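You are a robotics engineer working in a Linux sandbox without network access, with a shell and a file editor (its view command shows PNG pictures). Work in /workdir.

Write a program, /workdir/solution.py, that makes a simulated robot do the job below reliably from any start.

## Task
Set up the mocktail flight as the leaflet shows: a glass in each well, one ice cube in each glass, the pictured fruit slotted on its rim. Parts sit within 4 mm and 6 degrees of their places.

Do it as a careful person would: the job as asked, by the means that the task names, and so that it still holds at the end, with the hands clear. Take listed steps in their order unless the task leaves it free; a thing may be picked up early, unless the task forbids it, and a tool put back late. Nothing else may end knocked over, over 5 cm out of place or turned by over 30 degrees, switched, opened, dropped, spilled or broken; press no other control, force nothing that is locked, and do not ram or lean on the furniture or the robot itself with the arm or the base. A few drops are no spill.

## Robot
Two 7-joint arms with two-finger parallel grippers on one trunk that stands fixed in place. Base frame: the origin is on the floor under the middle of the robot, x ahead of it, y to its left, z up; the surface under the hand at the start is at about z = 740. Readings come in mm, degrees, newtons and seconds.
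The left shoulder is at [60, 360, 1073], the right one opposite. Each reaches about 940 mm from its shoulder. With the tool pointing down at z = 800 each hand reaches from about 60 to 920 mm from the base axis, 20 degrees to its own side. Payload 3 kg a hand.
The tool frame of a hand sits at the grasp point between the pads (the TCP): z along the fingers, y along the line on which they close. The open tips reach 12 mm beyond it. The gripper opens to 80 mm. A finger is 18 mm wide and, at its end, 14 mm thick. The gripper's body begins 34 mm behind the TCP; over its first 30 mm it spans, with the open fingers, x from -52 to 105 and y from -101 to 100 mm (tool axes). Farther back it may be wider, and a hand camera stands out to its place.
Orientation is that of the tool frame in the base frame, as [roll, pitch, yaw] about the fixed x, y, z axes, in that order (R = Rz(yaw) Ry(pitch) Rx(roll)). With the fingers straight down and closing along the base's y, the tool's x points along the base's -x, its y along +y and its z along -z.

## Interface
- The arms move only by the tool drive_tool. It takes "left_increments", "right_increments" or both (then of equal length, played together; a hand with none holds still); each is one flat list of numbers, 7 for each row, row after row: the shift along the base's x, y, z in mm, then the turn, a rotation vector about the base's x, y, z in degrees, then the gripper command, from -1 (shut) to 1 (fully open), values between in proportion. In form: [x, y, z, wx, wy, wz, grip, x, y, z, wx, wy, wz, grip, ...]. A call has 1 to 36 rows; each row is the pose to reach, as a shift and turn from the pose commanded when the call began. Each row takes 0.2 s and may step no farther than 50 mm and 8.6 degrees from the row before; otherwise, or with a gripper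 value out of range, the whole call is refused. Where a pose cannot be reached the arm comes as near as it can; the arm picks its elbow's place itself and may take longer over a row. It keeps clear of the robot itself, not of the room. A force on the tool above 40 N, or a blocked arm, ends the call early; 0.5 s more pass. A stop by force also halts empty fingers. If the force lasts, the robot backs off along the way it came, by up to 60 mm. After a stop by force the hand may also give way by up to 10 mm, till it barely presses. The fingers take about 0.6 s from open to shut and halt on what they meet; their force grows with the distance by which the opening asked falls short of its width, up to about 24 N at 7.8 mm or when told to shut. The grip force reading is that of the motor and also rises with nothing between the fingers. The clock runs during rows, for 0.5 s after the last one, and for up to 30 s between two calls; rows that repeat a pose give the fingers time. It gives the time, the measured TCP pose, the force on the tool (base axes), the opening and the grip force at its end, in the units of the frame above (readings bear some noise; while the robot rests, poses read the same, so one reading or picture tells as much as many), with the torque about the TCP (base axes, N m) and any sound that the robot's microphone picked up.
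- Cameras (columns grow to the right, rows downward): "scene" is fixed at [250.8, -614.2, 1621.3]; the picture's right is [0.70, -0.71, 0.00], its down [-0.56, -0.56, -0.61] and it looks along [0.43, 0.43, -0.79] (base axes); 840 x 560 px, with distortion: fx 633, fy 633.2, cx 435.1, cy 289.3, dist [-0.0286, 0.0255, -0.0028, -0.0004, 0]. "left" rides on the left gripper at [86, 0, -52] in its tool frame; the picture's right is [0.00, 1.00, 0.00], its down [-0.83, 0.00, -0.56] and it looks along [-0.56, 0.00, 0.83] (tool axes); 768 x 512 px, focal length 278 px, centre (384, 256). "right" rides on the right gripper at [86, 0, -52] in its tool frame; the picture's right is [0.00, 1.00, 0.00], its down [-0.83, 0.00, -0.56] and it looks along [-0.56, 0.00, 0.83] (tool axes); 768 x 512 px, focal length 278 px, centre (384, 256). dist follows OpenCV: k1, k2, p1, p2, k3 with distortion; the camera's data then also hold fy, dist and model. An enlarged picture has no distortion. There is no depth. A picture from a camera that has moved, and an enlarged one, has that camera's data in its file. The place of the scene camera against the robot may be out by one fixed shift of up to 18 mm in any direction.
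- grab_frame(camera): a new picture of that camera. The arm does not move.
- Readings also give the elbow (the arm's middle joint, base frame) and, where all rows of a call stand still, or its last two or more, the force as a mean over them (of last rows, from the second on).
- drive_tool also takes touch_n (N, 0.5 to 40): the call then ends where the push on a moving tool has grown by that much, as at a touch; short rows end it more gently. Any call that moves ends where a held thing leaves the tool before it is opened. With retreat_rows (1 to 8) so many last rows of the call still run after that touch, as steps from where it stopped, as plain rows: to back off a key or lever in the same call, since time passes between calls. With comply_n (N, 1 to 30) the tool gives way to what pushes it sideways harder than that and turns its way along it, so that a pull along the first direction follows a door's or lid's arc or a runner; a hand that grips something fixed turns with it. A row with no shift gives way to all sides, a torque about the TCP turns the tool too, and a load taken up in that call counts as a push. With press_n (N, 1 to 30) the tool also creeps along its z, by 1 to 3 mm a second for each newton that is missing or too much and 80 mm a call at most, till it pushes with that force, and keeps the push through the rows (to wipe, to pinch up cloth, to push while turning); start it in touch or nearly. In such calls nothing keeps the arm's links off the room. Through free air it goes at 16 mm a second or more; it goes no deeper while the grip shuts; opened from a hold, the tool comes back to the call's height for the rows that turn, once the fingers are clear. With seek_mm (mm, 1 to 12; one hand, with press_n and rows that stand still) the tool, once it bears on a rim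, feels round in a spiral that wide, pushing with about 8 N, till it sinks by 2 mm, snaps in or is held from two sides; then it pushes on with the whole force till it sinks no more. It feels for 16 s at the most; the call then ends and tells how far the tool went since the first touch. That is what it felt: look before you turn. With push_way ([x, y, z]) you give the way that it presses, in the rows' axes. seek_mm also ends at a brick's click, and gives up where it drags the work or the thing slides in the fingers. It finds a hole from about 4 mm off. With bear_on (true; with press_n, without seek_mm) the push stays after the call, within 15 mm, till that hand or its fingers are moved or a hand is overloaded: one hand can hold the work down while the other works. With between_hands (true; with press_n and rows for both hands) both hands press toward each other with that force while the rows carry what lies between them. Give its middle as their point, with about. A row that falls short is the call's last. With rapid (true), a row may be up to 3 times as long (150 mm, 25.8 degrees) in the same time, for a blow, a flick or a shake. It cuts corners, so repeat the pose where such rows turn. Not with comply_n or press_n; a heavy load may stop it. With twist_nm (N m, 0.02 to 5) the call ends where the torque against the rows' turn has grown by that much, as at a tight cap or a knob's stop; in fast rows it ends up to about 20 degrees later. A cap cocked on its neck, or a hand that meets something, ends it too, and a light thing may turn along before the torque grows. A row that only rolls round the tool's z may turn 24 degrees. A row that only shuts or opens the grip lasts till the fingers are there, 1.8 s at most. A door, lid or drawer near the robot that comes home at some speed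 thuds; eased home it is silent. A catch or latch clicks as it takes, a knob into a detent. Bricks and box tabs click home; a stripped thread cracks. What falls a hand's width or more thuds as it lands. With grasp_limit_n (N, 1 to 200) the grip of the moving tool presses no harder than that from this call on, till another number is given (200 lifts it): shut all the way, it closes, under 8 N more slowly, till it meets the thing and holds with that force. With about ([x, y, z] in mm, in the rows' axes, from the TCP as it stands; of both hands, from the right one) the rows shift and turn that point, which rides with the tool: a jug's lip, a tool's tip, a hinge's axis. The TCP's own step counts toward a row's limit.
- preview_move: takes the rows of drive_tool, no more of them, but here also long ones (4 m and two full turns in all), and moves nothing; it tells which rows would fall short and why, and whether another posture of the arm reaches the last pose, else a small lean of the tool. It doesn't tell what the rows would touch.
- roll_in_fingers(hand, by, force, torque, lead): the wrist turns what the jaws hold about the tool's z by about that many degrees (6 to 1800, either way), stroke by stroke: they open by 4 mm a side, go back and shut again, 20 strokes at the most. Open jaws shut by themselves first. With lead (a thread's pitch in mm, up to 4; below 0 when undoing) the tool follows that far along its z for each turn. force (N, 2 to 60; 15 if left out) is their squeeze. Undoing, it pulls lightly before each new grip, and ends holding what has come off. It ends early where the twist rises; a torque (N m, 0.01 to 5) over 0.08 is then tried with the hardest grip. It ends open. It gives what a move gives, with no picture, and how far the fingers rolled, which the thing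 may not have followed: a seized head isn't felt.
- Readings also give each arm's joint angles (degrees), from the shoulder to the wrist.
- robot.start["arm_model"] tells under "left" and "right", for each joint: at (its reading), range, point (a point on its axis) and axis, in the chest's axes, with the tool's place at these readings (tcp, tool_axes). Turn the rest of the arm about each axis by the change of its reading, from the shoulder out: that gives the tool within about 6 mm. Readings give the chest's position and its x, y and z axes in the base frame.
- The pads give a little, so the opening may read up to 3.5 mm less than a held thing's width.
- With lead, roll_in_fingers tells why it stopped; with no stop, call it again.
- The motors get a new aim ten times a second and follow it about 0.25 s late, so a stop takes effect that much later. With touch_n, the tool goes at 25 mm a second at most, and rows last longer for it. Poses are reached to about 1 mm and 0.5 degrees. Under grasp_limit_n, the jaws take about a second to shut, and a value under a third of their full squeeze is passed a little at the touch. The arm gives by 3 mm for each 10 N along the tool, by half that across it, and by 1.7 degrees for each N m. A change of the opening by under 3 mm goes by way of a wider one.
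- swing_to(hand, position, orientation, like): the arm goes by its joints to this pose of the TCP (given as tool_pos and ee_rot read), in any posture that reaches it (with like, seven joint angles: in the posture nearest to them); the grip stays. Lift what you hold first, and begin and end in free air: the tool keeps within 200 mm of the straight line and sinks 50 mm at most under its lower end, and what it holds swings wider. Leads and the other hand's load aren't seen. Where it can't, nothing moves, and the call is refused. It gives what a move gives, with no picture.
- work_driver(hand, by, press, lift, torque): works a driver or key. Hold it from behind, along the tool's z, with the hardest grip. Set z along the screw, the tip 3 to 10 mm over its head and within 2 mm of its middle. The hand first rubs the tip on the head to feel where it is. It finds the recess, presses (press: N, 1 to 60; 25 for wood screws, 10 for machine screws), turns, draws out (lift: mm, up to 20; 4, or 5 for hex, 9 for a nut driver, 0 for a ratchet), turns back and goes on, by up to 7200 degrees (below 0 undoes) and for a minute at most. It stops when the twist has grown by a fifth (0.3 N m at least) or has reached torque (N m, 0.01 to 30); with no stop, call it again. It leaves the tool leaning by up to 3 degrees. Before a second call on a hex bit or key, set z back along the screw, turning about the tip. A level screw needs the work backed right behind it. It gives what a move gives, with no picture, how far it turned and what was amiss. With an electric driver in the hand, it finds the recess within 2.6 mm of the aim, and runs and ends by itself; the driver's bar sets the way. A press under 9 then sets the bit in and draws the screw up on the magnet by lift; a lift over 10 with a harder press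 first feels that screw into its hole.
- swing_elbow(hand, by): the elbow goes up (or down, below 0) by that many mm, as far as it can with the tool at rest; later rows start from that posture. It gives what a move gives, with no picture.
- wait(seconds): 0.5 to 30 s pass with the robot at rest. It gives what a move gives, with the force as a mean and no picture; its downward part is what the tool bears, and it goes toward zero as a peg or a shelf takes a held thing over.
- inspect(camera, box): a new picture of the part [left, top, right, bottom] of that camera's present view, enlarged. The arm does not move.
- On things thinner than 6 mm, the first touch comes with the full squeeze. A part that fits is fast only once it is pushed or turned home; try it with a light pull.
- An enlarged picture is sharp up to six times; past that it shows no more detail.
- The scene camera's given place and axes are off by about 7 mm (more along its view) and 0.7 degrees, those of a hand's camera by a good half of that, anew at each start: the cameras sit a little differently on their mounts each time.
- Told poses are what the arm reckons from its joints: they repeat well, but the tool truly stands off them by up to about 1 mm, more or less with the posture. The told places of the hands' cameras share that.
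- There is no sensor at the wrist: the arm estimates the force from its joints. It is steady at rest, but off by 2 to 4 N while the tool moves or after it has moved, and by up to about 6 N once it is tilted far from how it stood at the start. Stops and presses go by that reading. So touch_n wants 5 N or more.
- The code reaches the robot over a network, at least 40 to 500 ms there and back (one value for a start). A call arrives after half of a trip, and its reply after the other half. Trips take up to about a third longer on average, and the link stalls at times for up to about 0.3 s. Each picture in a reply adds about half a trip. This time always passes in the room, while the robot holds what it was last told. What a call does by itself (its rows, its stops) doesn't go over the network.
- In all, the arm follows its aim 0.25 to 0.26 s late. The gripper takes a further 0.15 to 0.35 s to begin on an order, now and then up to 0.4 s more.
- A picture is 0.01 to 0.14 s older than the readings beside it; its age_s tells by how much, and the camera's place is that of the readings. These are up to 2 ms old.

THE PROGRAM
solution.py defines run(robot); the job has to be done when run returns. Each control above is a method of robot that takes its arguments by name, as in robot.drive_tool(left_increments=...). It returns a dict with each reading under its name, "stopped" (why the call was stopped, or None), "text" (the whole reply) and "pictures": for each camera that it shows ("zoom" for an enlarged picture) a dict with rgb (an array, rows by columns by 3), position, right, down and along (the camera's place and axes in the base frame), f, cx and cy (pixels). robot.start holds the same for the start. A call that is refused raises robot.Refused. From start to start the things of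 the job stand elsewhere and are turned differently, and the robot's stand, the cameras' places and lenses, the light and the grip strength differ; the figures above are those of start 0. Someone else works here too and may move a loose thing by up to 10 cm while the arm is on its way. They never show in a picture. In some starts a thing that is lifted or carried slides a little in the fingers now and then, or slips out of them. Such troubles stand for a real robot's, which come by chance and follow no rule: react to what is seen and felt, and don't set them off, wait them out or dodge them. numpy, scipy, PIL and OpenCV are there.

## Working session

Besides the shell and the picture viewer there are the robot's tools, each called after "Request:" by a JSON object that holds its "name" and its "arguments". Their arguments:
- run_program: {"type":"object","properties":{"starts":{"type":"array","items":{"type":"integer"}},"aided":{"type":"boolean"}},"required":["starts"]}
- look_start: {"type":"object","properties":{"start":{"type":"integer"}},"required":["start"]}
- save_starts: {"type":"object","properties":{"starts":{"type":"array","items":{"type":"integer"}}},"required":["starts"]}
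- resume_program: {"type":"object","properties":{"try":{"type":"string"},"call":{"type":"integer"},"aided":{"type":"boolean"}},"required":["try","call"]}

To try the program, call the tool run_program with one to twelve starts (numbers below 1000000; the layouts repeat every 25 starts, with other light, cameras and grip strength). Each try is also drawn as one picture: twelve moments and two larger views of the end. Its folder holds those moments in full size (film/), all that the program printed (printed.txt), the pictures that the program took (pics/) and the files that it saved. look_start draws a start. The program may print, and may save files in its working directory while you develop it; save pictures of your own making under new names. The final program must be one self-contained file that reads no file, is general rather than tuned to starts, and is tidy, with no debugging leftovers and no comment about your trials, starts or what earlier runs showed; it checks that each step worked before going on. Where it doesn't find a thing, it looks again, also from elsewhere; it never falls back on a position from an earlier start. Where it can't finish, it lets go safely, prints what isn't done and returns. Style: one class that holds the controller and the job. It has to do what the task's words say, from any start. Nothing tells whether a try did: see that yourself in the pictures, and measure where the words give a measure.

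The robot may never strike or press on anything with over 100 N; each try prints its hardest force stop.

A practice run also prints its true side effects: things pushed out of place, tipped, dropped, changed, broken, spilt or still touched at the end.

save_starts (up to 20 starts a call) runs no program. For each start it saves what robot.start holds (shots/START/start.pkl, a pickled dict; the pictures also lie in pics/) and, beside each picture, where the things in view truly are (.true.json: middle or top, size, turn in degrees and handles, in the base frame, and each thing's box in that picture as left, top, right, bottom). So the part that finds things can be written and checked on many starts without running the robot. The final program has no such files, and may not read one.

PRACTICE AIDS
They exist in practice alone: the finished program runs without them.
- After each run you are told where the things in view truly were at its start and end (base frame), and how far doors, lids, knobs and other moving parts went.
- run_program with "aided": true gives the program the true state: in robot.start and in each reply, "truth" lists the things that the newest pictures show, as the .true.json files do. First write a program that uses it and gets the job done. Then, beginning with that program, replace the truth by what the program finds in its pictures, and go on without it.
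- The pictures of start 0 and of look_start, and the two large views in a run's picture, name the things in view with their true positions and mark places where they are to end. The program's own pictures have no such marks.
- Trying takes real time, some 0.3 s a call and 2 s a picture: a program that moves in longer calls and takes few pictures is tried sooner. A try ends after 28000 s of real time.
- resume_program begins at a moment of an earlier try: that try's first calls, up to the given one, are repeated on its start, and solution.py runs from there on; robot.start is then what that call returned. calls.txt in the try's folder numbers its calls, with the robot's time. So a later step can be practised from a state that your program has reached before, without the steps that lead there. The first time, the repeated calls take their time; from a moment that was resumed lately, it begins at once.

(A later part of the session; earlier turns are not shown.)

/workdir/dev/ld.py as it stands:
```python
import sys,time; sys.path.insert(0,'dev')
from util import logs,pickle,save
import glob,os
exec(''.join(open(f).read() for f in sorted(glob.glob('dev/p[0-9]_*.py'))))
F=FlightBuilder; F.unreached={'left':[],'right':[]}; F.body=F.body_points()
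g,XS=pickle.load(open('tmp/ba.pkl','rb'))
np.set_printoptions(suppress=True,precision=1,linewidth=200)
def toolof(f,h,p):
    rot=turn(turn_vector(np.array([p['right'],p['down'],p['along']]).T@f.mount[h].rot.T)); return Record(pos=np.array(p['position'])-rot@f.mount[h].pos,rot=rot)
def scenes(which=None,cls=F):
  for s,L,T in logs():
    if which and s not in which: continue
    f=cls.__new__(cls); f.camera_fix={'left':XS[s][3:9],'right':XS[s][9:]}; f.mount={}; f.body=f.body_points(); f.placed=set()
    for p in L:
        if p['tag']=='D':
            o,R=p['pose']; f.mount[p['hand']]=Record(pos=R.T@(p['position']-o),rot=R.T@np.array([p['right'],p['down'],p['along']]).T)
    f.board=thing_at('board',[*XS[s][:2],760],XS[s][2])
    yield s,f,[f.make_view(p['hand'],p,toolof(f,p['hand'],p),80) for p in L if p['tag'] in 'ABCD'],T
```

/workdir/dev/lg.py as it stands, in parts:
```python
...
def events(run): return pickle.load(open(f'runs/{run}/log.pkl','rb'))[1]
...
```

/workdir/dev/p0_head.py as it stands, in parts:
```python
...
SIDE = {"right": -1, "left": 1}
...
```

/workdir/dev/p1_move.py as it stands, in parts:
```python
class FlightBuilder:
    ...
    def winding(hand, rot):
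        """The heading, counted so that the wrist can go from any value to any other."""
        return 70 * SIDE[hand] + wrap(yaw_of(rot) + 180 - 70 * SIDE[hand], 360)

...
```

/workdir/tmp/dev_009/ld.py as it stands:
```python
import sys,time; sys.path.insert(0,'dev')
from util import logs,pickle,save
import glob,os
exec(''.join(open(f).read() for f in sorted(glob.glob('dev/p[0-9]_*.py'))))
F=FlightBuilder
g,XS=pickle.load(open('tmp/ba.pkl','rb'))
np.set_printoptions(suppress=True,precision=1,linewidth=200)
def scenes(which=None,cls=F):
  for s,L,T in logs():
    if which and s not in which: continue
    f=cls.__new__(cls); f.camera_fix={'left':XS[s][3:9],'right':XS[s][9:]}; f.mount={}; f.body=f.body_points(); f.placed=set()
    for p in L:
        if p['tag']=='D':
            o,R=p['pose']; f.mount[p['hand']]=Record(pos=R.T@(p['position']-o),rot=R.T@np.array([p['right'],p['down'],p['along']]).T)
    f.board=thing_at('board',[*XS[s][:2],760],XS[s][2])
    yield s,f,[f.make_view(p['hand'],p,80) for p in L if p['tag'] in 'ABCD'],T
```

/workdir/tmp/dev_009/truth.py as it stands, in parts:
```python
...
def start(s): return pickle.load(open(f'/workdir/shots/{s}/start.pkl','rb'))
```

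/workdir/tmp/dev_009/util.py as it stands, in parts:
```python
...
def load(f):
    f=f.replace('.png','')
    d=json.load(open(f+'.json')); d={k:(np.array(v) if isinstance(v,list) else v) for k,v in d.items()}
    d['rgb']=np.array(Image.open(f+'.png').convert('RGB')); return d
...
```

```bash
cd /workdir; sed -n 301,600p dev/p2_see.py
```

```text
    def find_rectangle(self, cells, likeness, half, kind):
        """The rectangle of this size that is most like on the inside and least on the outside of each side."""
        size = int(np.hypot(*likeness.shape))
        a, b = (int(round(h / MAP_CELL)) for h in half)
        best = None
        for yaw in np.arange(0, 180, 1.5):
            warp = cv2.getRotationMatrix2D((likeness.shape[1] / 2, likeness.shape[0] / 2), -yaw, 1)
            warp[:, 2] += (size - np.array(likeness.shape[::-1])) / 2
            turned = cv2.warpAffine(likeness.astype(np.float32), warp, (size, size))
            sides = []
            for axis, reach, band in ((0, a, cv2.blur(turned, (2 * b - 9, 3))), (1, b, cv2.blur(turned, (3, 2 * a - 9)))):
                step = np.roll(band, 2, axis) - np.roll(band, -2, axis)
                sides += [np.roll(step, -reach, axis), -np.roll(step, reach, axis)]
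            merit = (sum(sides) + np.minimum(sides[0], sides[1]) + np.minimum(sides[2], sides[3])) / 6
            _, top, _, spot = cv2.minMaxLoc(merit)
            if best is None or top > best.quality:
                column, row = cv2.invertAffineTransform(warp) @ [*spot, 1]
                best = thing_at(kind, cells[0, 0] + MAP_CELL * np.array([row, column, 0]), wrap(yaw, 180))
                best.quality = top
        return best

    def calibrate_on_pads(self, view):
        """A first correction of a hand's camera, from where it sees its own finger pads."""
        shifts = lattice(np.arange(-13, 13.1), np.arange(-13, 13.1), np.arange(-21, 21.1, 1.5))
        merit = self.search(self.blurred(self.unmasked(view), 3.0), view.tool, self.pad_edges(), -shifts @ view.axes)
        self.camera_fix[view.hand] = self.camera_fix[view.hand] + [*shifts[merit.argmax()], 0, 0, 0]

    def calibrate_on_board(self, views, pad_views):
        """Corrects both cameras and the board's pose together, from the pads and the board's edges."""
        first = {hand: 3 + 6 * k for k, hand in enumerate(SIDE)}
        sights = [(view, self.edges_of(self.board, view)) for view in views]
        pads, pad_views = self.pad_edges(), [self.unmasked(view) for view in pad_views]

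        def board(p):
            return thing_at("board", self.board.pos + [p[0], p[1], 0], yaw_of(self.board.rot) + p[2])

        def scene(p):
            def fixed(view):
                return self.corrected(view, p[first[view.hand]:][:6])
            return ([(fixed(view), board(p), rows) for view, rows in sights]
                    + [(fixed(view), view.tool, pads) for view in pad_views])

        p = np.zeros(15)
        for reach in (5, 3, 2, 1, 0.7):
            p = self.align(scene, p, np.array([20, 20, 5] + [5, 5, 5, 0.5, 0.5, 0.5] * 2), reach)
        self.board = board(p)
        for hand in SIDE:
            self.camera_fix[hand] = self.camera_fix[hand] + p[first[hand]:][:6]

    def best_fit(self, views, thing, **options):
        """The best fit among the views that show the thing most fully and squarely, marked down if no other agrees."""
        def merit(view):
            rows = self.edges_of(thing, view)
            return self.shown(view, to_world(thing, rows[:, :3])).mean() - apart(view.eye, thing.pos) / 1500

        fits = []
        for view in sorted(views, key=merit)[::-1][:4]:
            fits.append(self.fit(view, thing, **options))
            best = max(fits, key=lambda fit: fit.quality + 0.3 * fit.seen)
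            if len(fits) > 1 and best.quality < 0.5:
                break
        second = max((fit.quality for fit in fits if fit is not best and apart(fit.pos, best.pos) < 4), default=0.3)
        best.quality = (2 * best.quality + second) / 3
        return best

    def find_board(self, views):
        cells, image = self.mosaic(views, BOARD_TOP)
        rough = self.find_rectangle(cells, np.clip((self.warmth(image) - 0.2) / 0.3, 0, 1), BOARD_HALF, "board")
        ways = [thing_at("board", rough.pos, yaw_of(rough.rot) + half_turn) for half_turn in (0, 180)]
        if self.placed:
            ways = [max(ways, key=lambda way: way.rot[:, 0] @ self.board.rot[:, 0])]
        board = max((self.best_fit(views, way, within=6, yaws=(-1, 0, 1)) for way in ways), key=lambda b: b.quality)
        return board if rough.quality > 0.25 and board.quality > 0.35 else None

    def find_furnishings(self, views):
        """Notes the table's outline, the rack, the tray and the leaflet."""
        cells, image = self.mosaic(views, RACK_TOP)
        warmth, light = self.warmth(image), image.mean(-1)
        inner = (abs(cells[..., 0] - 780) < 200) & (abs(cells[..., 1]) < 450) & (light > 0)
        cloth = np.percentile(warmth[inner], 30)
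        blue = cv2.morphologyEx(np.uint8((warmth < cloth + 0.14) & (light > 0)), cv2.MORPH_OPEN, np.ones((7, 7)))
        rows, columns = (np.flatnonzero(blue.mean(axis) > 0.2)[[0, -1]] for axis in (1, 0))
        self.table = cells[rows, columns, :2]
        on_table = self.edge_room(cells) > 6
        beside_board = (abs(to_local(self.board, cells)[..., :2]) > np.add(BOARD_HALF, 6)).any(-1)
        bare = np.clip((warmth - cloth - 0.08) / 0.2, 0, 1) * on_table * beside_board
        shade = np.log((image[..., 0] + 5) / np.median(image[..., 0][blue > 0]))

        rough = self.find_rectangle(cells, bare * np.clip(shade / 0.3 + 0.3, 0, 1), RACK_HALF, "rack")
        rack = self.best_fit(views, rough, within=6, yaws=(-2, -1, 0, 1, 2))
        if rough.quality > 0.25 and rack.quality > 0.35:
            self.rack = rack

        behind = cells[..., 0] > self.board.pos[0] + 40
        paper = cv2.morphologyEx(((bare > 0.6) & (shade > 0.35) & behind).astype(np.uint8), cv2.MORPH_OPEN, np.ones((5, 5)))
        count, labels, stats, _ = cv2.connectedComponentsWithStats(cv2.dilate(paper, np.ones((3, 3))))
        if count > 1 and stats[1:, cv2.CC_STAT_WIDTH].max() > 60:
            sheet = labels == 1 + stats[1:, cv2.CC_STAT_AREA].argmax()
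            columns = np.flatnonzero(sheet.any(0))
            front = cells[sheet[:, columns].argmax(0), columns]
            middle = front[len(front) // 4:-(len(front) // 4)]
            line = np.polyfit(middle[:, 1], middle[:, 0], 1)
            foot = front[abs(np.polyval(line, front[:, 1]) - front[:, 0]) < 12]
            if len(foot) > 40:
                self.leaflet = thing_at("leaflet", foot.mean(0), -np.degrees(np.arctan(line[0])))
                self.leaflet.half_width = apart(foot[0], foot[-1]) / 2 + 4

        metal = np.clip((warmth - cloth - 0.08) / 0.1, 0, 1) * on_table * beside_board
        if self.rack:
            metal *= (abs(to_local(self.rack, cells)[..., :2]) > np.add(RACK_HALF, 6)).any(-1)
        if self.leaflet:
            metal *= to_local(self.leaflet, cells)[..., 0] < -10
        tray = self.find_rectangle(cells, metal, TRAY_HALF, "tray")
        if tray.quality > 0.2:
            self.tray = tray

    def spots(self, view, z, channel, radii, merit_of, least):
        """Places on the plane z where the picture, read at these radii all round, has the sought look."""
        reach = 1.3 * (view.eye[2] - z)
        cells = self.plane(view.eye[0] + np.array([-0.7, 0.8]) * reach, view.eye[1] + np.array([-1, 1]) * reach, z, 1.0)
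        pixels = self.project(view, cells)
        image = np.log(sample(cv2.GaussianBlur(channel, (0, 0), 0.6), pixels) + 12)
        image[sample(view.free, pixels) == 0] = np.nan
        merit = np.zeros(image.shape)
        for direction in circle([0, 0, 0], 1, 24)[:, :2]:
            rings = [np.roll(image, tuple(-np.round(direction * radius).astype(int)), (0, 1)) for radius in radii]
            merit += np.nan_to_num(np.clip(merit_of(*rings), -0.3, 1)) / 24
        return cells[(merit > least) & (merit == maximum_filter(merit, 21))]

    @staticmethod
    def distinct(things, gap):
        kept = []
        for thing in sorted(things, key=lambda t: -t.quality):
            if all(apart(thing.pos, other.pos) > gap for other in kept):
                kept.append(thing)
        return kept

    def edge_room(self, points):
        """How far points lie inside the table's edge."""
        return np.minimum(points[..., :2] - self.table[0], self.table[1] - points[..., :2]).min(-1)

    def ground(self, point):
        """Height of the surface on which a thing at this place lies."""
        for base, half, z in ((self.board, BOARD_HALF, BOARD_TOP), (self.rack, RACK_HALF, RACK_TOP),
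                              (self.tray, TRAY_HALF, TRAY_FLOOR)):
            if base and (abs(to_local(base, point)[:2]) < half).all():
                return z
        return TABLE

    def find_glasses(self, views):
        """The glasses that stand on the table, or on the board beside its wells, by their dark rims."""
        def rim_merit(inside, rim, outside):
            return (np.minimum(inside, outside) - rim) / 0.2

        rough = [thing_at("glass", spot) for view in views for z in (TABLE, BOARD_TOP)[:1 + ("glass" in self.astray)]
                 for spot in self.spots(view, z + GLASS_HEIGHT, view.rgb.mean(-1), (20.5, 24, 27.5), rim_merit, 0.4)
                 if self.edge_room(spot) > 0 and abs(self.ground(spot) - z) < 10]
        fits = [self.best_fit(views, glass, within=4) for glass in self.distinct(rough, 5)]
        return self.distinct([glass for glass in fits if glass.quality > 0.6], 45)

    def is_icy(self, view, cube):
        colour = self.colour_at(view, to_world(cube, lattice((-6, 0, 6), (-6, 0, 6), (8,))))
        return colour.min() > 0.68 * colour.max() and colour.min() > 60

    def find_cubes(self, views):
        """The cubes that lie in the open, as small white patches."""
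        def patch_merit(middle, inside, outside):
            return (np.minimum(middle, inside) - outside) / 0.7

        rough = []
        for view in views:
            whiteness = cv2.GaussianBlur(view.rgb.min(-1), (0, 0), 1.5)
            rough += [thing_at("cube", at_height(spot, self.ground(spot) + CUBE_HALF[2]))
                      for spot in self.spots(view, TABLE + 13, whiteness, (0, 7, 21), patch_merit, 0.33)
                      if self.edge_room(spot) > -10 and self.is_icy(view, thing_at("cube", spot - 3 * UP))]
        fits = [self.best_fit(views, cube, within=7, yaws=range(-45, 45, 10)) for cube in self.distinct(rough, 7)]
        return self.distinct([cube for cube in fits if cube.quality > 0.87], 20)

    def fruit_likeness(self, view, fruit, shifts):
        """How well the colours of peel and flesh suit this fruit, for each shift of it; not a number where hidden."""
        profile = self.fruit_profile(fruit.kind)
        top = profile[(abs(profile[:, 1]) < 17) & (profile[:, 2] > 0)]
        eye = unit(to_local(fruit, view.eye))
        face = [np.sign(eye[0]) * FRUIT_HALF_THICKNESS, 0, 0]
        patches = ((np.vstack([top + [x, 0, 0] for x in (-2, 2)]), FRUITS[fruit.kind].peel, eye[2] > 0.5),
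                   (np.vstack([top * share + face for share in (0.3, 0.55)]), FRUITS[fruit.kind].flesh, abs(eye[0]) > 0.4))
        likeness = []
        for points, colour, faces_eye in patches:
            pixels = self.project(view, to_world(fruit, points) + shifts[:, None])
            match = self.colour_match(sample(view.rgb, pixels), colour).mean(1)
            likeness.append(np.where(faces_eye & (sample(view.free, pixels) > 0).all(1), match, np.nan))
        return likeness

    @staticmethod
    def colour_match(rgb, colour):
        """Near one where the hue is that of the colour, with leeway in brightness and saturation."""
        off = cv2.cvtColor(np.float32(rgb) / 255, cv2.COLOR_RGB2HSV) - colour
        leeway = 25 if colour[0] > 70 else 13
        return np.exp(-(wrap(off[..., 0], 360) / leeway) ** 2 - (off[..., 1] / 0.3) ** 2 - (off[..., 2] / 0.45) ** 2)

    def find_fruits(self, views):
        """The fruit on the rack's fins, by their colours and outlines."""
        if not self.rack:
            return []
        shifts = np.outer(np.arange(-FIN_HALF, FIN_HALF + 1), self.rack.rot[:, 0])
        found = []
        for kind, y in product(filter(self.wanted, FRUITS), FIN_YS):
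            fruit = thing_at(kind, at_height(to_world(self.rack, [0, y, 0]), FIN_TOP), yaw_of(self.rack.rot))
            looks = np.array([self.fruit_likeness(view, fruit, shifts)
                              for view in views if apart(view.eye, fruit.pos) < 380])
            merit = ((np.nansum(looks, 0) + 0.1) / (np.isfinite(looks).sum(0) + 0.3)).prod(0)
            for peak in np.flatnonzero((merit > 0.06) & (merit == maximum_filter(merit, 15))):
                fit = self.best_fit(views, thing_at(kind, fruit.pos + shifts[peak], yaw_of(fruit.rot)), within=4)
                if fit.quality > 0.55:
                    found.append((merit[peak] * fit.quality ** 2, fit))
        fruits = []
        for _, fit in sorted(found, key=lambda pair: -pair[0]):
            if all(fit.kind != other.kind and apart(fit.pos, other.pos) > 14 for other in fruits):
                fruits.append(fit)
        return fruits

    def unexplained(self, view):
        """In place of a view's colours, how unlike they are to the surfaces known to be there; known parts are masked out."""
        def box_round(frame, half, top, x=0.0):
            return to_world(frame, lattice((x - half[0], x + half[0]), (-half[1], half[1]), (TABLE, top)) - frame.pos * UP)

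        known = [to_world(part, self.corners(part.kind)) for part in self.known_parts()]
        known += [to_world(self.board, circle([WELL_PITCH * (well - 2.5), PICTURE_Y, 0], 15)) for well in range(6)]
        if self.leaflet:
            known.append(box_round(self.leaflet, (100, self.leaflet.half_width + 20), TABLE + 30, 90))
        for corners in known:
            view = self.without(view, corners)
        bases = ((self.board, BOARD_HALF, BOARD_TOP), (self.board, HANDLE_HALF, BOARD_TOP, -BOARD_HALF[0] - HANDLE_HALF[0]),
                 (self.rack, RACK_HALF, FIN_TOP), (self.tray, TRAY_HALF, TRAY_TOP))
        soft = cv2.blur(view.rgb, (3, 3)) + 8
        hues, unlike = np.log(soft[..., ::2] / soft[..., 1:2]), np.full(view.free.shape, np.inf, np.float32)
        for corners in [lattice(*self.table.T, (TABLE,))] + [box_round(*base) for base in bases if base[0]]:
            inside = view.free > self.without(view, corners).free
            if inside.any():
                unlike[inside] = np.minimum(unlike[inside], np.hypot(*(hues[inside] - np.median(hues[inside], axis=0)).T))
        return Record(**{**vars(view), "rgb": np.nan_to_num(unlike, posinf=0), "free": np.uint8(np.isfinite(unlike))})

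    def strange_spots(self, views, kind):
        """Points at which the views agree on something unexplained that may be such a part, the plainest first."""
        heights, size, faintest = ((25, 46), 3.5, 0.1) if kind == "glass" else (range(5, 110, 8), 2.5, 0.3)
        cells = np.array([self.plane(*self.table.T, TABLE + height, 4.0) for height in heights])
        total, weight = 0, 0.3
        for view in map(self.unexplained, views):
            pixels = self.project(view, cells)
            unlike, free = (np.array([sample(image, layer) for layer in pixels]) for image in (view.rgb, view.free))
            share = free * np.exp(-((cells - view.eye)[..., :2] ** 2).sum(-1) / 300 ** 2)
            total, weight = total + share * np.clip(unlike / faintest - 0.4, 0, 1), weight + share
        merit = gaussian_filter(total / weight * (self.edge_room(cells) > 12), (0, size, size))
        peaks = (merit > 0.15) & (merit == maximum_filter(merit, 9))
        return cells[peaks][np.argsort(-merit[peaks])]

    def fit_stray(self, views, kind, point):
        """A lying glass, or a fruit in any attitude, with its middle near this point."""
        def best_of(rots, middle, shifts, count):
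            trials = [self.best_shift(soft, part_round(kind, middle, rot), shifts) for rot in rots]
            fits = [self.refine(views, trial, (6, 6, 6, 12, 12, 12))
                    for trial in sorted(trials, key=lambda trial: -trial.quality)[:count]]
            for fit in fits:
                fit.quality = (fit.quality + self.best_shift(soft, fit, np.zeros((1, 3))).quality) / 2
            return max(fits, key=lambda fit: fit.quality)

        views = sorted(views, key=lambda view: apart(view.eye, point) / 400 - self.shown(view, circle(point, 25)).mean())[:4]
        views = [self.hazed(view) if kind == "glass" else view for view in views]
        soft = [self.blurred(view, 2.5 * view.f / np.linalg.norm(point - view.eye)) for view in views]
        if kind == "glass":
            rough = best_of([leaning(heading, 87) for heading in range(0, 360, 12)],
                            at_height(point, self.ground(point) + GLASS_RADIUS), lattice(*[range(-28, 29, 4)] * 2, (0,)), 4)
        else:
            attitudes = ((0, range(0, 180, 15)), (25, range(0, 360, 20)), (55, range(0, 360, 30)), (90, (0, 15)))
            rots = [leaning(heading, lean, roll) for lean, headings in attitudes for heading in headings
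                    for roll in (range(0, 360, 30) if FRUITS[kind].wedge else (0,))]
            rough = best_of(rots, point, lattice(*[range(-12, 13, 4)] * 3), 8)
        rots = [rough.rot @ turn([roll, 0, 0]) for roll in range(0, 360, 180 if kind == "glass" else 10)]
        return best_of(rots, middle_of(rough), lattice(*[(-2, 0, 2)] * 3), 4)

    def find_stray(self, views, kind):
        """A lying glass or a fruit, wherever it has come to be, or None."""
        spots = self.strange_spots(views, kind)[:12 if kind == "glass" else 3]
        fits = [self.fit_stray(views, kind, spot) for spot in spots]
        return max((fit for fit in fits if fit.quality > 0.5), key=lambda fit: fit.quality, default=None)
```

```bash
cd /workdir; cat dev/lg.py dev/dbg.py dev/x3.py dev/ed.py
```

```text
exec(open('dev/ld.py').read())
def looks(run,by=None):
    for d in sorted(glob.glob(f'runs/{run}')):
        if not os.path.exists(d+'/log.pkl'): continue
        L,E=pickle.load(open(d+'/log.pkl','rb'))
        for l in L:
            if by and l['by'] not in by and l['n'] not in by: continue
            f=F.__new__(F); vars(f).update(pickle.loads(l['state'])); p=dict(l['picture']); p['rgb']=cv2.imdecode(p['rgb'],1)[...,::-1].copy()
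            v=f.make_view(l['hand'],p,l.get('tool') or toolof(f,l['hand'],p),l['width']); v.truth=l['truth']; v.n=l['n']; v.at=l['at']; v.by=l['by']; v.run=d
            yield f,v
def events(run): return pickle.load(open(f'runs/{run}/log.pkl','rb'))[1]
def draw(f,v,things=(),text=''):
    im=v.picture['rgb'].copy()
    for t,c in zip(things,((255,0,0),(0,255,0),(255,0,255),(0,255,255))*5):
        for u in f.project(v,to_world(t,f.edges_of(t,v)[:,:3])): cv2.circle(im,tuple(np.round(u).astype(int)),1,c,-1)
    cv2.putText(im,f'{v.run[5:]} {v.n} {text}',(5,20),0,.6,(255,255,0),2); return im
def tile(ims,cols,out='tmp/a.png',s=1):
    ims=[cv2.resize(i,None,fx=s,fy=s,interpolation=cv2.INTER_AREA) for i in ims]; ims+=[ims[0]*0]*(-len(ims)%cols)
    save(np.vstack([np.hstack(ims[i:i+cols]) for i in range(0,len(ims),cols)]),out)
def err(v,r):
    T=[t for t in v.truth or [] if r.kind in t['name']]
    if not T: return np.full(4,np.nan)
    c=to_world(r,{"glass":[0,0,-38],"cube":[0,0,0],"board":[-37.5,0,-10],"watermelon":[0,0,-6],"pineapple":[0,0,-6]}.get(r.kind,[0,0,-3]))
    t=min(T,key=lambda t:apart(t['centre'],c))
    return np.r_[c-t['centre'],t['tilt']] if apart(t['centre'],c)<30 else np.full(4,np.nan)
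def rounds(sel=lambda r:True,file='tmp/rounds.pkl'):
    for r in pickle.load(open(file,'rb')):
        if not sel(r): continue
        f=F.__new__(F); f.astray=set(); vars(f).update(pickle.loads(r['state'])); f.body=f.body_points(); V=[]
        for l in r['looks']:
            p=dict(l['picture']); p['rgb']=cv2.imdecode(p['rgb'],1)[...,::-1].copy()
            v=f.make_view(l['hand'],p,l.get('tool') or toolof(f,l['hand'],p),l['width']); v.run='runs/'+r['run']; v.n=r['n']; V.append(v)
        yield r,f,V
def crop(f,v,p,h=40):
    u=np.clip(f.project(v,np.array(p,float)).astype(int),0,[767,511]); return np.pad(v.picture['rgb'],((h,h),(h,h),(0,0)))[u[1]:u[1]+2*h,u[0]:u[0]+2*h].copy()


import pickle, traceback, sys


class Spy:
    def __init__(s, robot):
        s.r, s.start, s.Refused, s.truth, s.n, s.events = robot, robot.start, robot.Refused, None, 0, []

    def __getattr__(s, name):
        def call(**kw):
            out = getattr(s.r, name)(**kw); s.n += 1
            if out.get("pictures"): s.truth = out.get("truth")
            if "time_s" in out and name in ("drive_tool", "swing_to"):
                extra = [l for l in out["text"].split("\n") if l and not l.startswith(("left", "right", "chest", "time", "stopped"))]
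                h = "left" if "left_increments" in kw or kw.get("hand") == "left" else "right"
                s.events.append((s.n, h, {k: v for k, v in kw.items() if "incre" not in k}, {k: v for k, v in out.items() if k not in ("truth", "pictures")}))
                if extra or (out["stopped"] and "as much as was asked" not in out["stopped"]):
                    s.say(f"  !{s.n} {h} {out[h + '_tool_pos']} w{out[h + '_grip_width']} {out['stopped']} {extra}")
            return out
        return call

    def say(s, text):
        open("dbg.txt", "a").write(text + "\n")


class Debug(FlightBuilder):
    CAP = 7

    def __init__(s, robot):
        s.log, s.troubles = [], 0
        super().__init__(robot)

    def look(s, hand, at=None, zoom=2.0):
        v = super().look(hand, at, zoom); v.truth = s.robot.truth; v.n = s.robot.n
        p = dict(v.picture); p["rgb"] = cv2.imencode(".jpg", p["rgb"][..., ::-1], [cv2.IMWRITE_JPEG_QUALITY, 98, cv2.IMWRITE_JPEG_SAMPLING_FACTOR, cv2.IMWRITE_JPEG_SAMPLING_FACTOR_444])[1]
        state = pickle.dumps({k: x for k, x in vars(s).items() if k not in ("robot", "log", "body", "state")})
        s.log.append(dict(n=v.n, by=sys._getframe(1).f_code.co_name, hand=hand, tool=v.tool, width=v.width, picture=p, truth=v.truth, at=at, state=state))
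        return v

    def fit(s, view, thing, *a, **k):
        r = super().fit(view, thing, *a, **k); fr = sys._getframe(1); by = fr.f_code.co_name
        if by == "locate": by = fr.f_back.f_code.co_name
        if by in ("spot", "load_shown", "check_board", "place_shown", "inspect_place"):
            text = f"  {getattr(view, 'n', 0)} {by} {r.kind} q{r.quality:.2f} s{r.seen:.2f} {r.pos.round(1)} y{yaw_of(r.rot):.1f} l{lean_of(r.rot):.1f} moved{(r.pos - thing.pos).round(1)}"
            T = [t for t in getattr(view, "truth", None) or [] if r.kind in t["name"]]
            if T:
                c = to_world(r, {"glass": [0, 0, -37.5], "cube": [0, 0, 0], "board": [-37.5, 0, -10], "watermelon": [0, 0, -6], "pineapple": [0, 0, -6]}.get(r.kind, [0, 0, -3]))
                t = min(T, key=lambda t: apart(t["centre"], c))
                if apart(t["centre"], c) < 40 or r.kind not in ("glass", "cube"):
                    text += f" ERR{(c - t['centre']).round(1)} y{wrap(yaw_of(r.rot) - t['yaw'], 90) * (r.kind != 'glass'):.0f} tilt{t['tilt']}"
            s.robot.say(text)
        return r

    def grasp(s, part, grip, *a, **k):
        s.robot.say(f"{s.robot.n} t{s.state['time_s']:.0f} {sys._getframe(1).f_code.co_name.upper()} {part.kind} {part.pos.round()} {grip.hand} h{wrap(grip.heading,360):.0f} t{grip.tilt} rise{grip.rise:.0f} c{grip.cost:.1f}")
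        try:
            return super().grasp(part, grip, *a, **k)
        finally:
            s.robot.say(f"  w{s.state[grip.hand + '_grip_width']} q{np.round(s.state[grip.hand + '_joint angles'])}")

    def slide_cube(s, cube, grip, place):
        s.robot.say(f"{s.robot.n} SLIDE {cube.pos.round()} to {place.pos.round()} {grip.hand} h{grip.heading} t{grip.tilt} c{grip.cost:.1f}")
        return super().slide_cube(cube, grip, place)

    def let_go(s, hand, *a, **k):
        s.robot.say(f"  {s.robot.n} let go at {s.tool(hand).pos} F{s.state[hand + '_contact_force']} stop {bool(s.state['stopped'])} w{s.state[hand + '_grip_width']} q{np.round(s.state[hand + '_joint angles'])}")
        return super().let_go(hand, *a, **k)

    def inspect_place(s, kind, index, *a, **k):
        part, place = super().inspect_place(kind, index, *a, **k)
        if part: s.robot.say(f"  {s.robot.n} SITS {kind} {index} d{(part.pos - place.pos).round(1)} a{s.misfit(part, place)[1]:.1f} q{part.quality - (lean_of(part.rot) > 45):.2f}")
        return part, place

    def note_parts(s, *a, **k):
        r = super().note_parts(*a, **k)
        kinds = [p.kind for p in s.loose]
        s.robot.say(f"{s.robot.n} SURVEY board{s.board.pos[:2].round()} y{yaw_of(s.board.rot):.0f} q{s.board.quality:.2f} glass{kinds.count('glass')} cube{kinds.count('cube')} fruit{sum(k in FRUITS for k in kinds)} placed{len(s.placed)} rack{bool(s.rack):d} tray{bool(s.tray):d} leaf{bool(s.leaflet):d}")
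        return r

    def find_stray(s, views, kind):
        r = super().find_stray(views, kind); by = sys._getframe(1).f_code.co_name
        text = f"{s.robot.n} STRAY {by} {kind} {len(views)}"
        if r:
            text += f" q{r.quality:.2f} {middle_of(r).round(1)} lean{lean_of(r.rot):.0f} foot{heading_of(-r.rot[:, 2]):.0f} nz{r.rot[2, 0]:.2f}"
            T = [t for v in views for t in getattr(v, "truth", None) or [] if kind in t["name"]]
            if T:
                t = min(T, key=lambda t: apart(t["centre"], middle_of(r))); text += f" ERR{(middle_of(r) - t['centre']).round(1)} tilt{t['tilt']} yaw{t['yaw']}"
        s.robot.say(text)
        return r

    def plan_stray(s, part):
        m = super().plan_stray(part); g = m.grip; R = m.place.rot @ g.held.rot.T
        s.robot.say(f"{s.robot.n} STRAY move {g.hand} h{wrap(yaw_of(g.pose.rot)+180,360):.0f} t{g.tilt} r{np.degrees(g.pose.rot[2,1]):.0f} z{g.pose.pos[2]:.0f} w{g.width:.0f} c{g.cost:.1f} -> {m.place.pos.round()} h{wrap(yaw_of(R)+180,360):.0f} t{np.degrees(np.arcsin(R[2,0])):.0f} lean{lean_of(m.place.rot):.0f} cost{m.cost:.1f}")
        return m

    def recover(s):
        s.troubles += 1
        if s.troubled:
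            for hand in SIDE:
                if s.aim[hand].pos[2] < TABLE + 225: s.look(hand)
        if s.troubles > s.CAP: raise KeyError("too many troubles")
        return super().recover()


def run(robot):
    np.set_printoptions(suppress=True, linewidth=200)
    spy = Spy(robot); f = Debug(spy)
    import builtins
    globals()["print"] = lambda *a: (builtins.print(*a), spy.say("** " + " ".join(map(str, a))))
    try:
        f.build()
    except Exception:
        print(traceback.format_exc()[-600:])
    pickle.dump((f.log, spy.events), open("log.pkl", "wb"))


class Debug(Debug):
    CAP = 30
    dropping = False

    def convey(s, hand, pos, rot):
        if not s.dropping: return super().convey(hand, pos, rot)
        s.dropping = False; kind = s.held[hand].kind
        path = s.low_path(hand, Record(pos=pos, rot=rot))
        path = path[:max(2, int(len(path) * s.rng.uniform(0.15, 0.85)))]
        s.drive({hand: path}); aim = s.aim[hand]
        a = s.rng.uniform(0, 360); size = 32 if kind == "glass" else s.rng.choice([0, 14, 14])
        s.try_move(hand, aim.pos + 15 * UP, turn(yawed(a)[:, 0] * size) @ aim.rot)
        s.robot.say(f"{s.robot.n} DROP {kind} at {s.aim[hand].pos.round()} {size}")
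        s.held[hand] = None; s.set_opening(hand, 70, rows=4); s.astray.add(kind)
        raise RuntimeError("dropped")

    def fetch(s, kind, index):
        s.dropping = (kind, index) in s.todo; s.todo.discard((kind, index))
        return super().fetch(kind, index)

    def build(s):
        s.get_ready(); s.rng = np.random.default_rng(int(s.board.pos[0] * 100))
        s.bring_board_in_reach(); order = s.order_of("glass")
        s.todo = {order[2], order[4]} | {(k, i) for i, k in enumerate(FRUITS)}
        for step in ("glass", *LEAFLET_STEPS[2:]):
            for kind, index in s.order_of(step):
                if kind == "glass" or ("glass", index) in s.placed:
                    s.attempt(f"{kind} {index + 1}", s.serve, kind, index)
        print("missing", [(k, i) for i, f in enumerate(FRUITS) for k in ("glass", f) if (k, i) not in s.sound])
H,M,S,P,J='dev/p0_head.py','dev/p1_move.py','dev/p2_see.py','dev/p3_plan.py','dev/p4_job.py'
def sub(path, a, b):
    s=open(path).read(); assert s.count(a)==1,(path,a,s.count(a)); open(path,'w').write(s.replace(a,b))
def method(path, name, text):
    import re
    s=open(path).read()
    m=re.search(r'(    @staticmethod\n)?    def %s\(.*?\n\n(?=    def |    @|    # ---|\n|\Z)'%name, s, re.S); assert m,name
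    open(path,'w').write(s[:m.start()]+(text.strip('\n')+'\n\n' if text.strip() else '')+s[m.end():])
```

```bash
cd /workdir; cat > tmp/j.py <<'E'
exec(open('dev/lg.py').read())
np.set_printoptions(suppress=True,linewidth=200)
st=pickle.load(open(sorted(glob.glob('shots/*/start.pkl'))[0],'rb'))
for h in ('left','right'):
    m=st['arm_model'][h]
    print(h,[ (j['range']) for j in (m['joints'] if 'joints' in m else [v for v in m.values() if isinstance(v,dict)])])
for run,a,b in (('031_5',960,1003),('031_8',468,500)):
    print(run)
    last=None
    for n,h,o,r in events(run):
        if a<=n<=b and h=='right':
            R=Rotation.from_euler('xyz',r['right_ee_rot'],degrees=True).as_matrix()
            q=np.round(r['right_joint angles'])
            if last is None or abs(q-last).max()>6:
                print(n,np.round(r['right_tool_pos']),'h%.0f t%.0f'%(F.winding('right',R),np.degrees(np.arcsin(R[2,0]))),q,(r['stopped'] or '')[:30])
                last=q
E
OMP_NUM_THREADS=1 python3 tmp/j.py
```

```text
left []
right []
031_5Traceback (most recent call last):
  File "/workdir/tmp/j.py", line 10, in <module>
    for n,h,o,r in events(run):
                   ~~~~~~^^^^^
  File "<string>", line 11, in events
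FileNotFoundError: [Errno 2] No such file or directory: 'runs/031_5/log.pkl'
```

```bash
cd /workdir; ls runs | tail -12; python3 - <<'E'
import pickle,glob
st=pickle.load(open(sorted(glob.glob('shots/*/start.pkl'))[0],'rb'))
print(st['arm_model']['right'])
E
```

```text
029_start19
029_start20
029_start5
030_start130
030_start133
030_start137
030_start141
030_start144
030_start146
031_start16
031_start5
031_start8
{'at': [10.42, 4.68, 5.41, 116.56, -0.66, 58.67, 16.08], 'range': [[-164.0, 164.0], [-99.0, 99.0], [-164.0, 164.0], [6.0, 174.0], [-164.0, 164.0], [-33.0, 179.0], [-209.0, 119.0]], 'point': [[60.0, -360.0, 0.0], [60.0, -360.0, 0.0], [85.4, -355.3, 314.9], [164.5, -332.9, 308.2], [521.3, -230.8, 179.8], [521.3, -230.8, 179.8], [606.1, -206.5, 72.9]], 'axis': [[0.0, 0.0, 1.0], [-0.1808, 0.9835, 0.0], [0.0803, 0.0148, 0.9967], [-0.2724, 0.9622, 0.0077], [0.8218, 0.2368, -0.5183], [-0.2782, 0.9605, -0.0022], [0.0025, -0.0016, -1.0]], 'slides': [False, False, False, False, False, False, False], 'tcp': [606.4, -206.7, -27.1], 'tool_axes': [[-1.0, -0.0012, -0.0025], [-0.0012, 1.0, -0.0016], [0.0025, -0.0016, -1.0]]}
```

```bash
cd /workdir; sed -i "s/'031_5',960/'031_start5',940/; s/'031_8',468/'031_start8',455/; /^st=/d; /^for h in/,+2d" tmp/j.py; sed -i "s/500)):/500),('031_start16',1000,1050)):/" tmp/j.py; OMP_NUM_THREADS=1 python3 tmp/j.py
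```

```text
031_start5
940 [ 819. -118.  872.] h-0 t29 [   2.   51.   20.   82.  -49.   28. -129.] 
949 [ 776. -118.  887.] h0 t34 [   6.   41.   13.   96.  -59.   18. -114.] 
951 [ 690. -209.  881.] h-1 t29 [  -2.   28.   11.  118.  -62.   10. -114.] 
954 [ 690. -208.  826.] h-1 t29 [   4.   35.    4.  114.  -72.    6. -102.] 
958 [ 712. -222.  845.] h-1 t29 [  -2.   35.    9.  113.  -64.    8. -112.] 
963 [ 711. -223.  940.] h-1 t29 [ -12.   24.   22.  118.  -48.   16. -129.] 
965 [ 754. -434.  970.] h-14 t34 [ -26.   24.   18.  114.  -44.   12. -137.] 
967 [ 743. -134.  969.] h8 t34 [  -6.   29.   24.  108.  -52.   17. -130.] 
969 [ 634. -154.  971.] h10 t20 [ -21.   14.   40.  126.  -29.   25. -148.] 
971 [ 573. -274.  970.] h0 t6 [ -34.    1.   43.  136.   -3.   38. -168.] 
973 [ 664. -474.  970.] h-18 t18 [ -39.   14.   28.  125.  -19.   26. -159.] 
975 [ 680. -580.  970.] h-26 t18 [ -42.   20.   24.  115.  -19.   30. -160.] 
987 [ 777. -292.  887.] h0 t34 [  -7.   36.    8.  106.  -50.    5. -133.] 
989 [ 832. -381.  891.] h0 t24 [ -25.   47.   27.   90.  -36.   27. -160.] 
991 [ 750. -271.  891.] h-0 t42 [  30.   38.  -34.  110.  -61.  -15. -104.] 
993 [ 628. -381.  891.] h0 t34 [  28.   26.  -44.  132.  -72.  -23. -109.] 
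995 [ 750. -491.  890.] h0 t42 [ -4.  42. -23.  98. -87. -25. -98.] 
997 [ 761. -447.  887.] h-24 t33 [  11.   53.  -28.   67. -163.  -33.   12.] 
031_start8
455 [687.   0. 891.] h0 t24 [  35.   36.   -5.  102.  -23.   24. -129.] 
457 [578. 110. 891.] h0 t24 [  51.   33.   -8.  105.  -27.   28. -113.] 
459 [467.   0. 891.] h0 t24 [ 57.  13. -17. 137. -45.  17. -97.] 
461 [ 606. -110.  891.] h0 t42 [  60.   27.  -41.  121. -107.    1.  -46.] 
463 [ 680. -580.  970.] h-26 t18 [ -21.   18.    2.  116.   -5.   28. -169.] 
480 [ 658. -184.  891.] h-0 t24 [  15.   22.   -1.  126.  -31.   11. -136.] 
482 [563. -74. 892.] h-0 t34 [ 63.  21. -38. 132. -67.   4. -84.] 
484 [ 453. -183.  891.] h-0 t34 [  70.   -0.  -52.  152. -111.   11.  -53.] 
486 [ 555. -294.  890.] h0 t29 [  34.   16.  -35.  130. -129.  -11.  -46.] 
488 [ 604. -184.  881.] h-4 t29 [  63.   40.  -56.  111. -126.  -25.  -20.] 
491 [ 605. -184.  829.] h-4 t29 [  54.   40.  -45.  112. -122.  -17.  -26.] 
492 [ 605. -184.  792.] h-4 t29 [  46.   41.  -35.  112. -121.  -11.  -29.] 
494 [ 605. -184.  828.] h-4 t29 [  54.   40.  -46.  112. -121.  -17.  -27.] 
495 [695. -77. 829.] h4 t29 [  42.   59.  -27.   65. -163.  -33.   18.] 
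500 [695. -76. 778.] h4 t29 [  45.   66.  -35.   65. -147.  -31.    8.] stopped in row 13 (right hand)
031_start16
1000 [ 844. -284.  846.] h6 t29 [ -20.   55.   29.   85.  -52.   21. -149.] 
1005 [ 843. -283.  940.] h6 t29 [ -24.   47.   36.   88.  -46.   29. -154.] 
1007 [ 752. -414.  970.] h-14 t34 [ -31.   25.   25.  113.  -53.   15. -129.] 
1009 [ 742. -113.  970.] h8 t34 [ -10.   31.   31.  105.  -58.   21. -125.] 
1011 [ 632. -133.  970.] h10 t20 [ -25.   18.   47.  124.  -36.   28. -142.] 
1013 [ 572. -253.  970.] h0 t6 [ -46.    2.   58.  135.   -5.   38. -165.] 
1015 [ 662. -454.  970.] h-18 t18 [ -49.   15.   40.  125.  -26.   27. -152.] 
1017 [ 680. -565.  970.] h-25 t18 [ -53.   22.   36.  116.  -28.   31. -154.] 
1029 [ 857. -235.  887.] h8 t34 [ -15.   53.   28.   83.  -53.   19. -145.] 
1031 [ 868. -292.  891.] h0 t24 [ -18.   55.   32.   76.  -44.   35. -152.] 
1033 [ 787. -182.  891.] h-0 t42 [  5.  40.   4.  97. -80.   8. -95.] 
1035 [ 671. -292.  891.] h-0 t38 [  -3.   25.    2.  117. -114.   -0.  -67.] 
1037 [ 788. -402.  891.] h0 t42 [   6.   46.  -24.   87. -104.  -21.  -72.] 
1039 [ 799. -295.  801.] h7 t36 [  13.   63.  -23.   62. -132.  -26.  -36.] 
1046 [ 792. -283.  846.] h6 t33 [  14.   61.  -20.   57. -150.  -33.  -19.] 
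1049 [ 792. -283.  861.] h7 t33 [  10.   59.  -10.   56. -164.  -33.  -10.] 
```

```bash
cd /workdir; cat > tmp/j2.py <<'E'
exec(open('dev/lg.py').read())
np.set_printoptions(suppress=True,linewidth=200)
for d in sorted(glob.glob('runs/030_*'))+sorted(glob.glob('runs/028_*')):
    if not os.path.exists(d+'/log.pkl'): continue
    E=events(d[5:]); out=d[5:]
    for h in SIDE:
        Q=np.array([r[h+'_joint angles'] for n,hh,o,r in E if hh==h])
        out+=f" | {h} j2 {Q[:,1].min():.0f} j3 {Q[:,2].min():.0f}..{Q[:,2].max():.0f} j5 {Q[:,4].min():.0f}..{Q[:,4].max():.0f} n>95 {(abs(Q[:,4])>95).sum()} j6 {Q[:,5].min():.0f}"
    print(out)
E
OMP_NUM_THREADS=1 python3 tmp/j2.py
```

```text
030_start130 | right j2 4 j3 -67..26 j5 -65..8 n>95 0 j6 -21 | left j2 4 j3 -21..27 j5 -64..0 n>95 0 j6 -14
030_start133 | right j2 1 j3 -49..27 j5 -56..35 n>95 0 j6 -17 | left j2 1 j3 -53..15 j5 -20..36 n>95 0 j6 -11
030_start137 | right j2 2 j3 -50..12 j5 -38..21 n>95 0 j6 -23 | left j2 2 j3 -63..51 j5 -84..-2 n>95 0 j6 -23
030_start141 | right j2 3 j3 -52..23 j5 -106..14 n>95 4 j6 -23 | left j2 1 j3 -27..32 j5 -80..8 n>95 0 j6 -18
030_start144 | right j2 2 j3 -48..14 j5 -28..34 n>95 0 j6 -14 | left j2 1 j3 -21..54 j5 -118..7 n>95 11 j6 -19
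030_start146 | right j2 1 j3 -39..24 j5 -46..15 n>95 0 j6 -21 | left j2 1 j3 -20..84 j5 -96..8 n>95 2 j6 -16
028_start15 | right j2 2 j3 -44..21 j5 -54..24 n>95 0 j6 -21 | left j2 1 j3 -28..38 j5 -93..5 n>95 0 j6 -10
028_start16 | right j2 1 j3 -56..32 j5 -57..36 n>95 0 j6 -27 | left j2 1 j3 -51..18 j5 -39..32 n>95 0 j6 -20
028_start17 | right j2 2 j3 -33..16 j5 -33..20 n>95 0 j6 -22 | left j2 1 j3 -55..31 j5 -60..3 n>95 0 j6 -17
028_start18 | right j2 4 j3 -71..35 j5 -26..61 n>95 0 j6 -22 | left j2 4 j3 -11..14 j5 -30..2 n>95 0 j6 -14
028_start19 | right j2 1 j3 -44..1 j5 -17..31 n>95 0 j6 8 | left j2 1 j3 -49..2 j5 -18..28 n>95 0 j6 7
028_start20 | right j2 4 j3 -53..27 j5 -21..34 n>95 0 j6 -22 | left j2 4 j3 -11..45 j5 -72..-2 n>95 0 j6 -17
028_start21 | right j2 2 j3 -21..20 j5 -24..1 n>95 0 j6 7 | left j2 1 j3 -15..23 j5 -50..4 n>95 0 j6 -16
028_start22 | right j2 1 j3 -55..36 j5 -25..37 n>95 0 j6 -23 | left j2 1 j3 -25..45 j5 -92..12 n>95 0 j6 -18
028_start23 | right j2 2 j3 -40..25 j5 -36..15 n>95 0 j6 -24 | left j2 1 j3 -32..38 j5 -79..3 n>95 0 j6 -16
028_start24 | right j2 2 j3 -46..27 j5 -30..20 n>95 0 j6 -23 | left j2 1 j3 -56..27 j5 -66..1 n>95 0 j6 -17
```

```bash
cd /workdir; grep -h "STRAY examine" runs/031_*/dbg.txt | cut -c1-150 | grep -v glass
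```

```text
426 STRAY examine watermelon 4 q0.80 [823.6  93.4 762.2] lean86 foot-139 nz0.99 ERR[ 1.6 -0.6 -2.8] tilt90 yaw-51.0
491 STRAY examine watermelon 4 q0.91 [824.   95.3 764.9] lean91 foot-141 nz1.00 ERR[ 2.   1.3 -0.1] tilt90 yaw-51.0
563 STRAY examine lime 4 q0.94 [665.1 130.4 743.3] lean91 foot47 nz1.00 ERR[-0.9  0.4 -0.7] tilt90 yaw-43.0
587 STRAY examine lime 4 q0.93 [ 665.7 -105.6  785.7] lean13 foot-89 nz-0.00 ERR[-0.3  0.4  0.7] tilt0 yaw90.0
653 STRAY examine lemon 4 q0.98 [ 715.1 -241.1  750.9] lean106 foot180 nz0.96 ERR[-0.9 -0.1  0.9] tilt105 yaw-90.0
677 STRAY examine lemon 4 q0.98 [651.3  58.7 743.9] lean91 foot150 nz1.00 ERR[-0.7 -0.3 -0.1] tilt90 yaw-120.0
719 STRAY examine lemon 4 q0.98 [610.2  32.9 743.7] lean91 foot151 nz1.00 ERR[-1.8 -0.1 -0.3] tilt90 yaw-120.0
743 STRAY examine lemon 4 q0.96 [ 614.6 -104.7  785.3] lean0 foot-177 nz-0.01 ERR[-0.4  0.3  0.3] tilt0 yaw-90.0
809 STRAY examine orange 4 q0.95 [ 767.5 -218.9  744.8] lean90 foot8 nz1.00 ERR[-0.5  0.1  0.8] tilt90 yaw-82.0
832 STRAY examine orange 4 q0.89 [ 612.5 -104.9  785.3] lean0 foot84 nz0.00 ERR[-0.5  0.1  0.3] tilt0 yaw-90.0
925 STRAY examine kiwi 4 q0.75 [ 687.5 -149.3  759.5] lean60 foot28 nz0.86 ERR[0.5 0.7 3.5] tilt90 yaw119.0
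960 STRAY examine kiwi 4 q0.85 [ 686.7 -149.4  756.9] lean89 foot30 nz0.99 ERR[-0.3  0.6  0.9] tilt90 yaw119.0
1038 STRAY examine pineapple 4 q0.95 [ 814.7 -292.3  744.6] lean90 foot7 nz1.00
323 STRAY examine watermelon 4 q0.92 [674.7 -31.9 767. ] lean0 foot-137 nz-0.00 ERR[-0.3  0.1  3. ] tilt0 yaw-91.0
389 STRAY examine lemon 4 q0.94 [ 767.8 -176.7  764.9] lean89 foot-173 nz1.00 ERR[-0.2  0.3 -0.1] tilt90 yaw-83.0
413 STRAY examine lemon 4 q0.98 [604.9  45.1 744.4] lean90 foot-180 nz1.00 ERR[-1.1  0.1  0.4] tilt90 yaw-90.0
437 STRAY examine lemon 4 q0.95 [ 636.6 -122.2  784.8] lean0 foot159 nz-0.01 ERR[-0.4 -0.2 -0.2] tilt0 yaw-91.0
502 STRAY examine lime 4 q0.83 [556.4 129.4 743. ] lean60 foot-153 nz0.87 ERR[-2.6 -1.6 -1. ] tilt90 yaw-53.0
526 STRAY examine lime 4 q0.73 [ 690.4 -134.   776. ] lean91 foot-172 nz0.35 ERR[-0.6 -1.   1. ] tilt79 yaw-58.0
550 STRAY examine lime 4 q0.83 [615.3  51.9 743.7] lean62 foot106 nz0.87 ERR[-1.7  1.9 -0.3] tilt90 yaw-146.0
575 STRAY examine lime 4 q0.83 [605.7  43.2 744.1] lean63 foot145 nz0.89 ERR[-1.3  0.2  0.1] tilt90 yaw-135.0
626 STRAY examine lime 4 q0.89 [ 699.5 -122.5  791.4] lean94 foot167 nz1.00 ERR[-0.5 -0.5 -0.6] tilt90 yaw-103.0
650 STRAY examine lime 4 q0.83 [603.4  44.2 741.5] lean65 foot-151 nz0.90 ERR[-1.6 -0.8 -2.5] tilt90 yaw-60.0
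685 STRAY examine lime 4 q0.83 [603.6  45.3 745. ] lean60 foot-139 nz0.86 ERR[-1.4  0.3  1. ] tilt90 yaw-60.0
710 STRAY examine lime 4 q0.81 [604.7  45.2 743.3] lean66 foot-174 nz0.91 ERR[-2.3  0.2 -0.7] tilt90 yaw-99.0
734 STRAY examine lime 4 q0.76 [ 686.5 -122.7  788.4] lean71 foot170 nz0.88 ERR[-0.5  1.3 -3.6] tilt90 yaw-107.0
758 STRAY examine lime 4 q0.80 [603.7  44.3 743. ] lean70 foot-137 nz0.91 ERR[-2.3 -0.7 -1. ] tilt90 yaw-63.0
845 STRAY examine orange 4 q0.88 [ 684.6 -263.2  779.1] lean0 foot-88 nz0.00 ERR[-0.4 -0.2 -0.9] tilt0 yaw-91.0
868 STRAY examine orange 4 q0.94 [ 689.1 -292.9  784.8] lean1 foot-100 nz-0.00 ERR[ 0.1  0.1 -0.2] tilt0 yaw-91.0
932 STRAY examine kiwi 4 q0.93 [ 700.9 -124.   785.1] lean1 foot106 nz-0.01 ERR[-0.1  0.   0.1] tilt0 yaw-90.0
996 STRAY examine pineapple 4 q0.91 [ 779.3 -381.2  757.9] lean68 foot-61 nz0.00
438 STRAY examine lemon 4 q0.96 [ 796.1 -245.1  743.8] lean89 foot-177 nz1.00 ERR[-0.9 -0.1 -0.2] tilt90 yaw-87.0
462 STRAY examine lemon 4 q0.98 [634.2   0.3 744. ] lean90 foot-120 nz1.00 ERR[-0.8  0.3 -0. ] tilt90 yaw-30.0
487 STRAY examine lemon 4 q0.94 [ 605.2 -184.   784.5] lean1 foot87 nz-0.00 ERR[-0.8  0.  -0.5] tilt0 yaw-94.0
```

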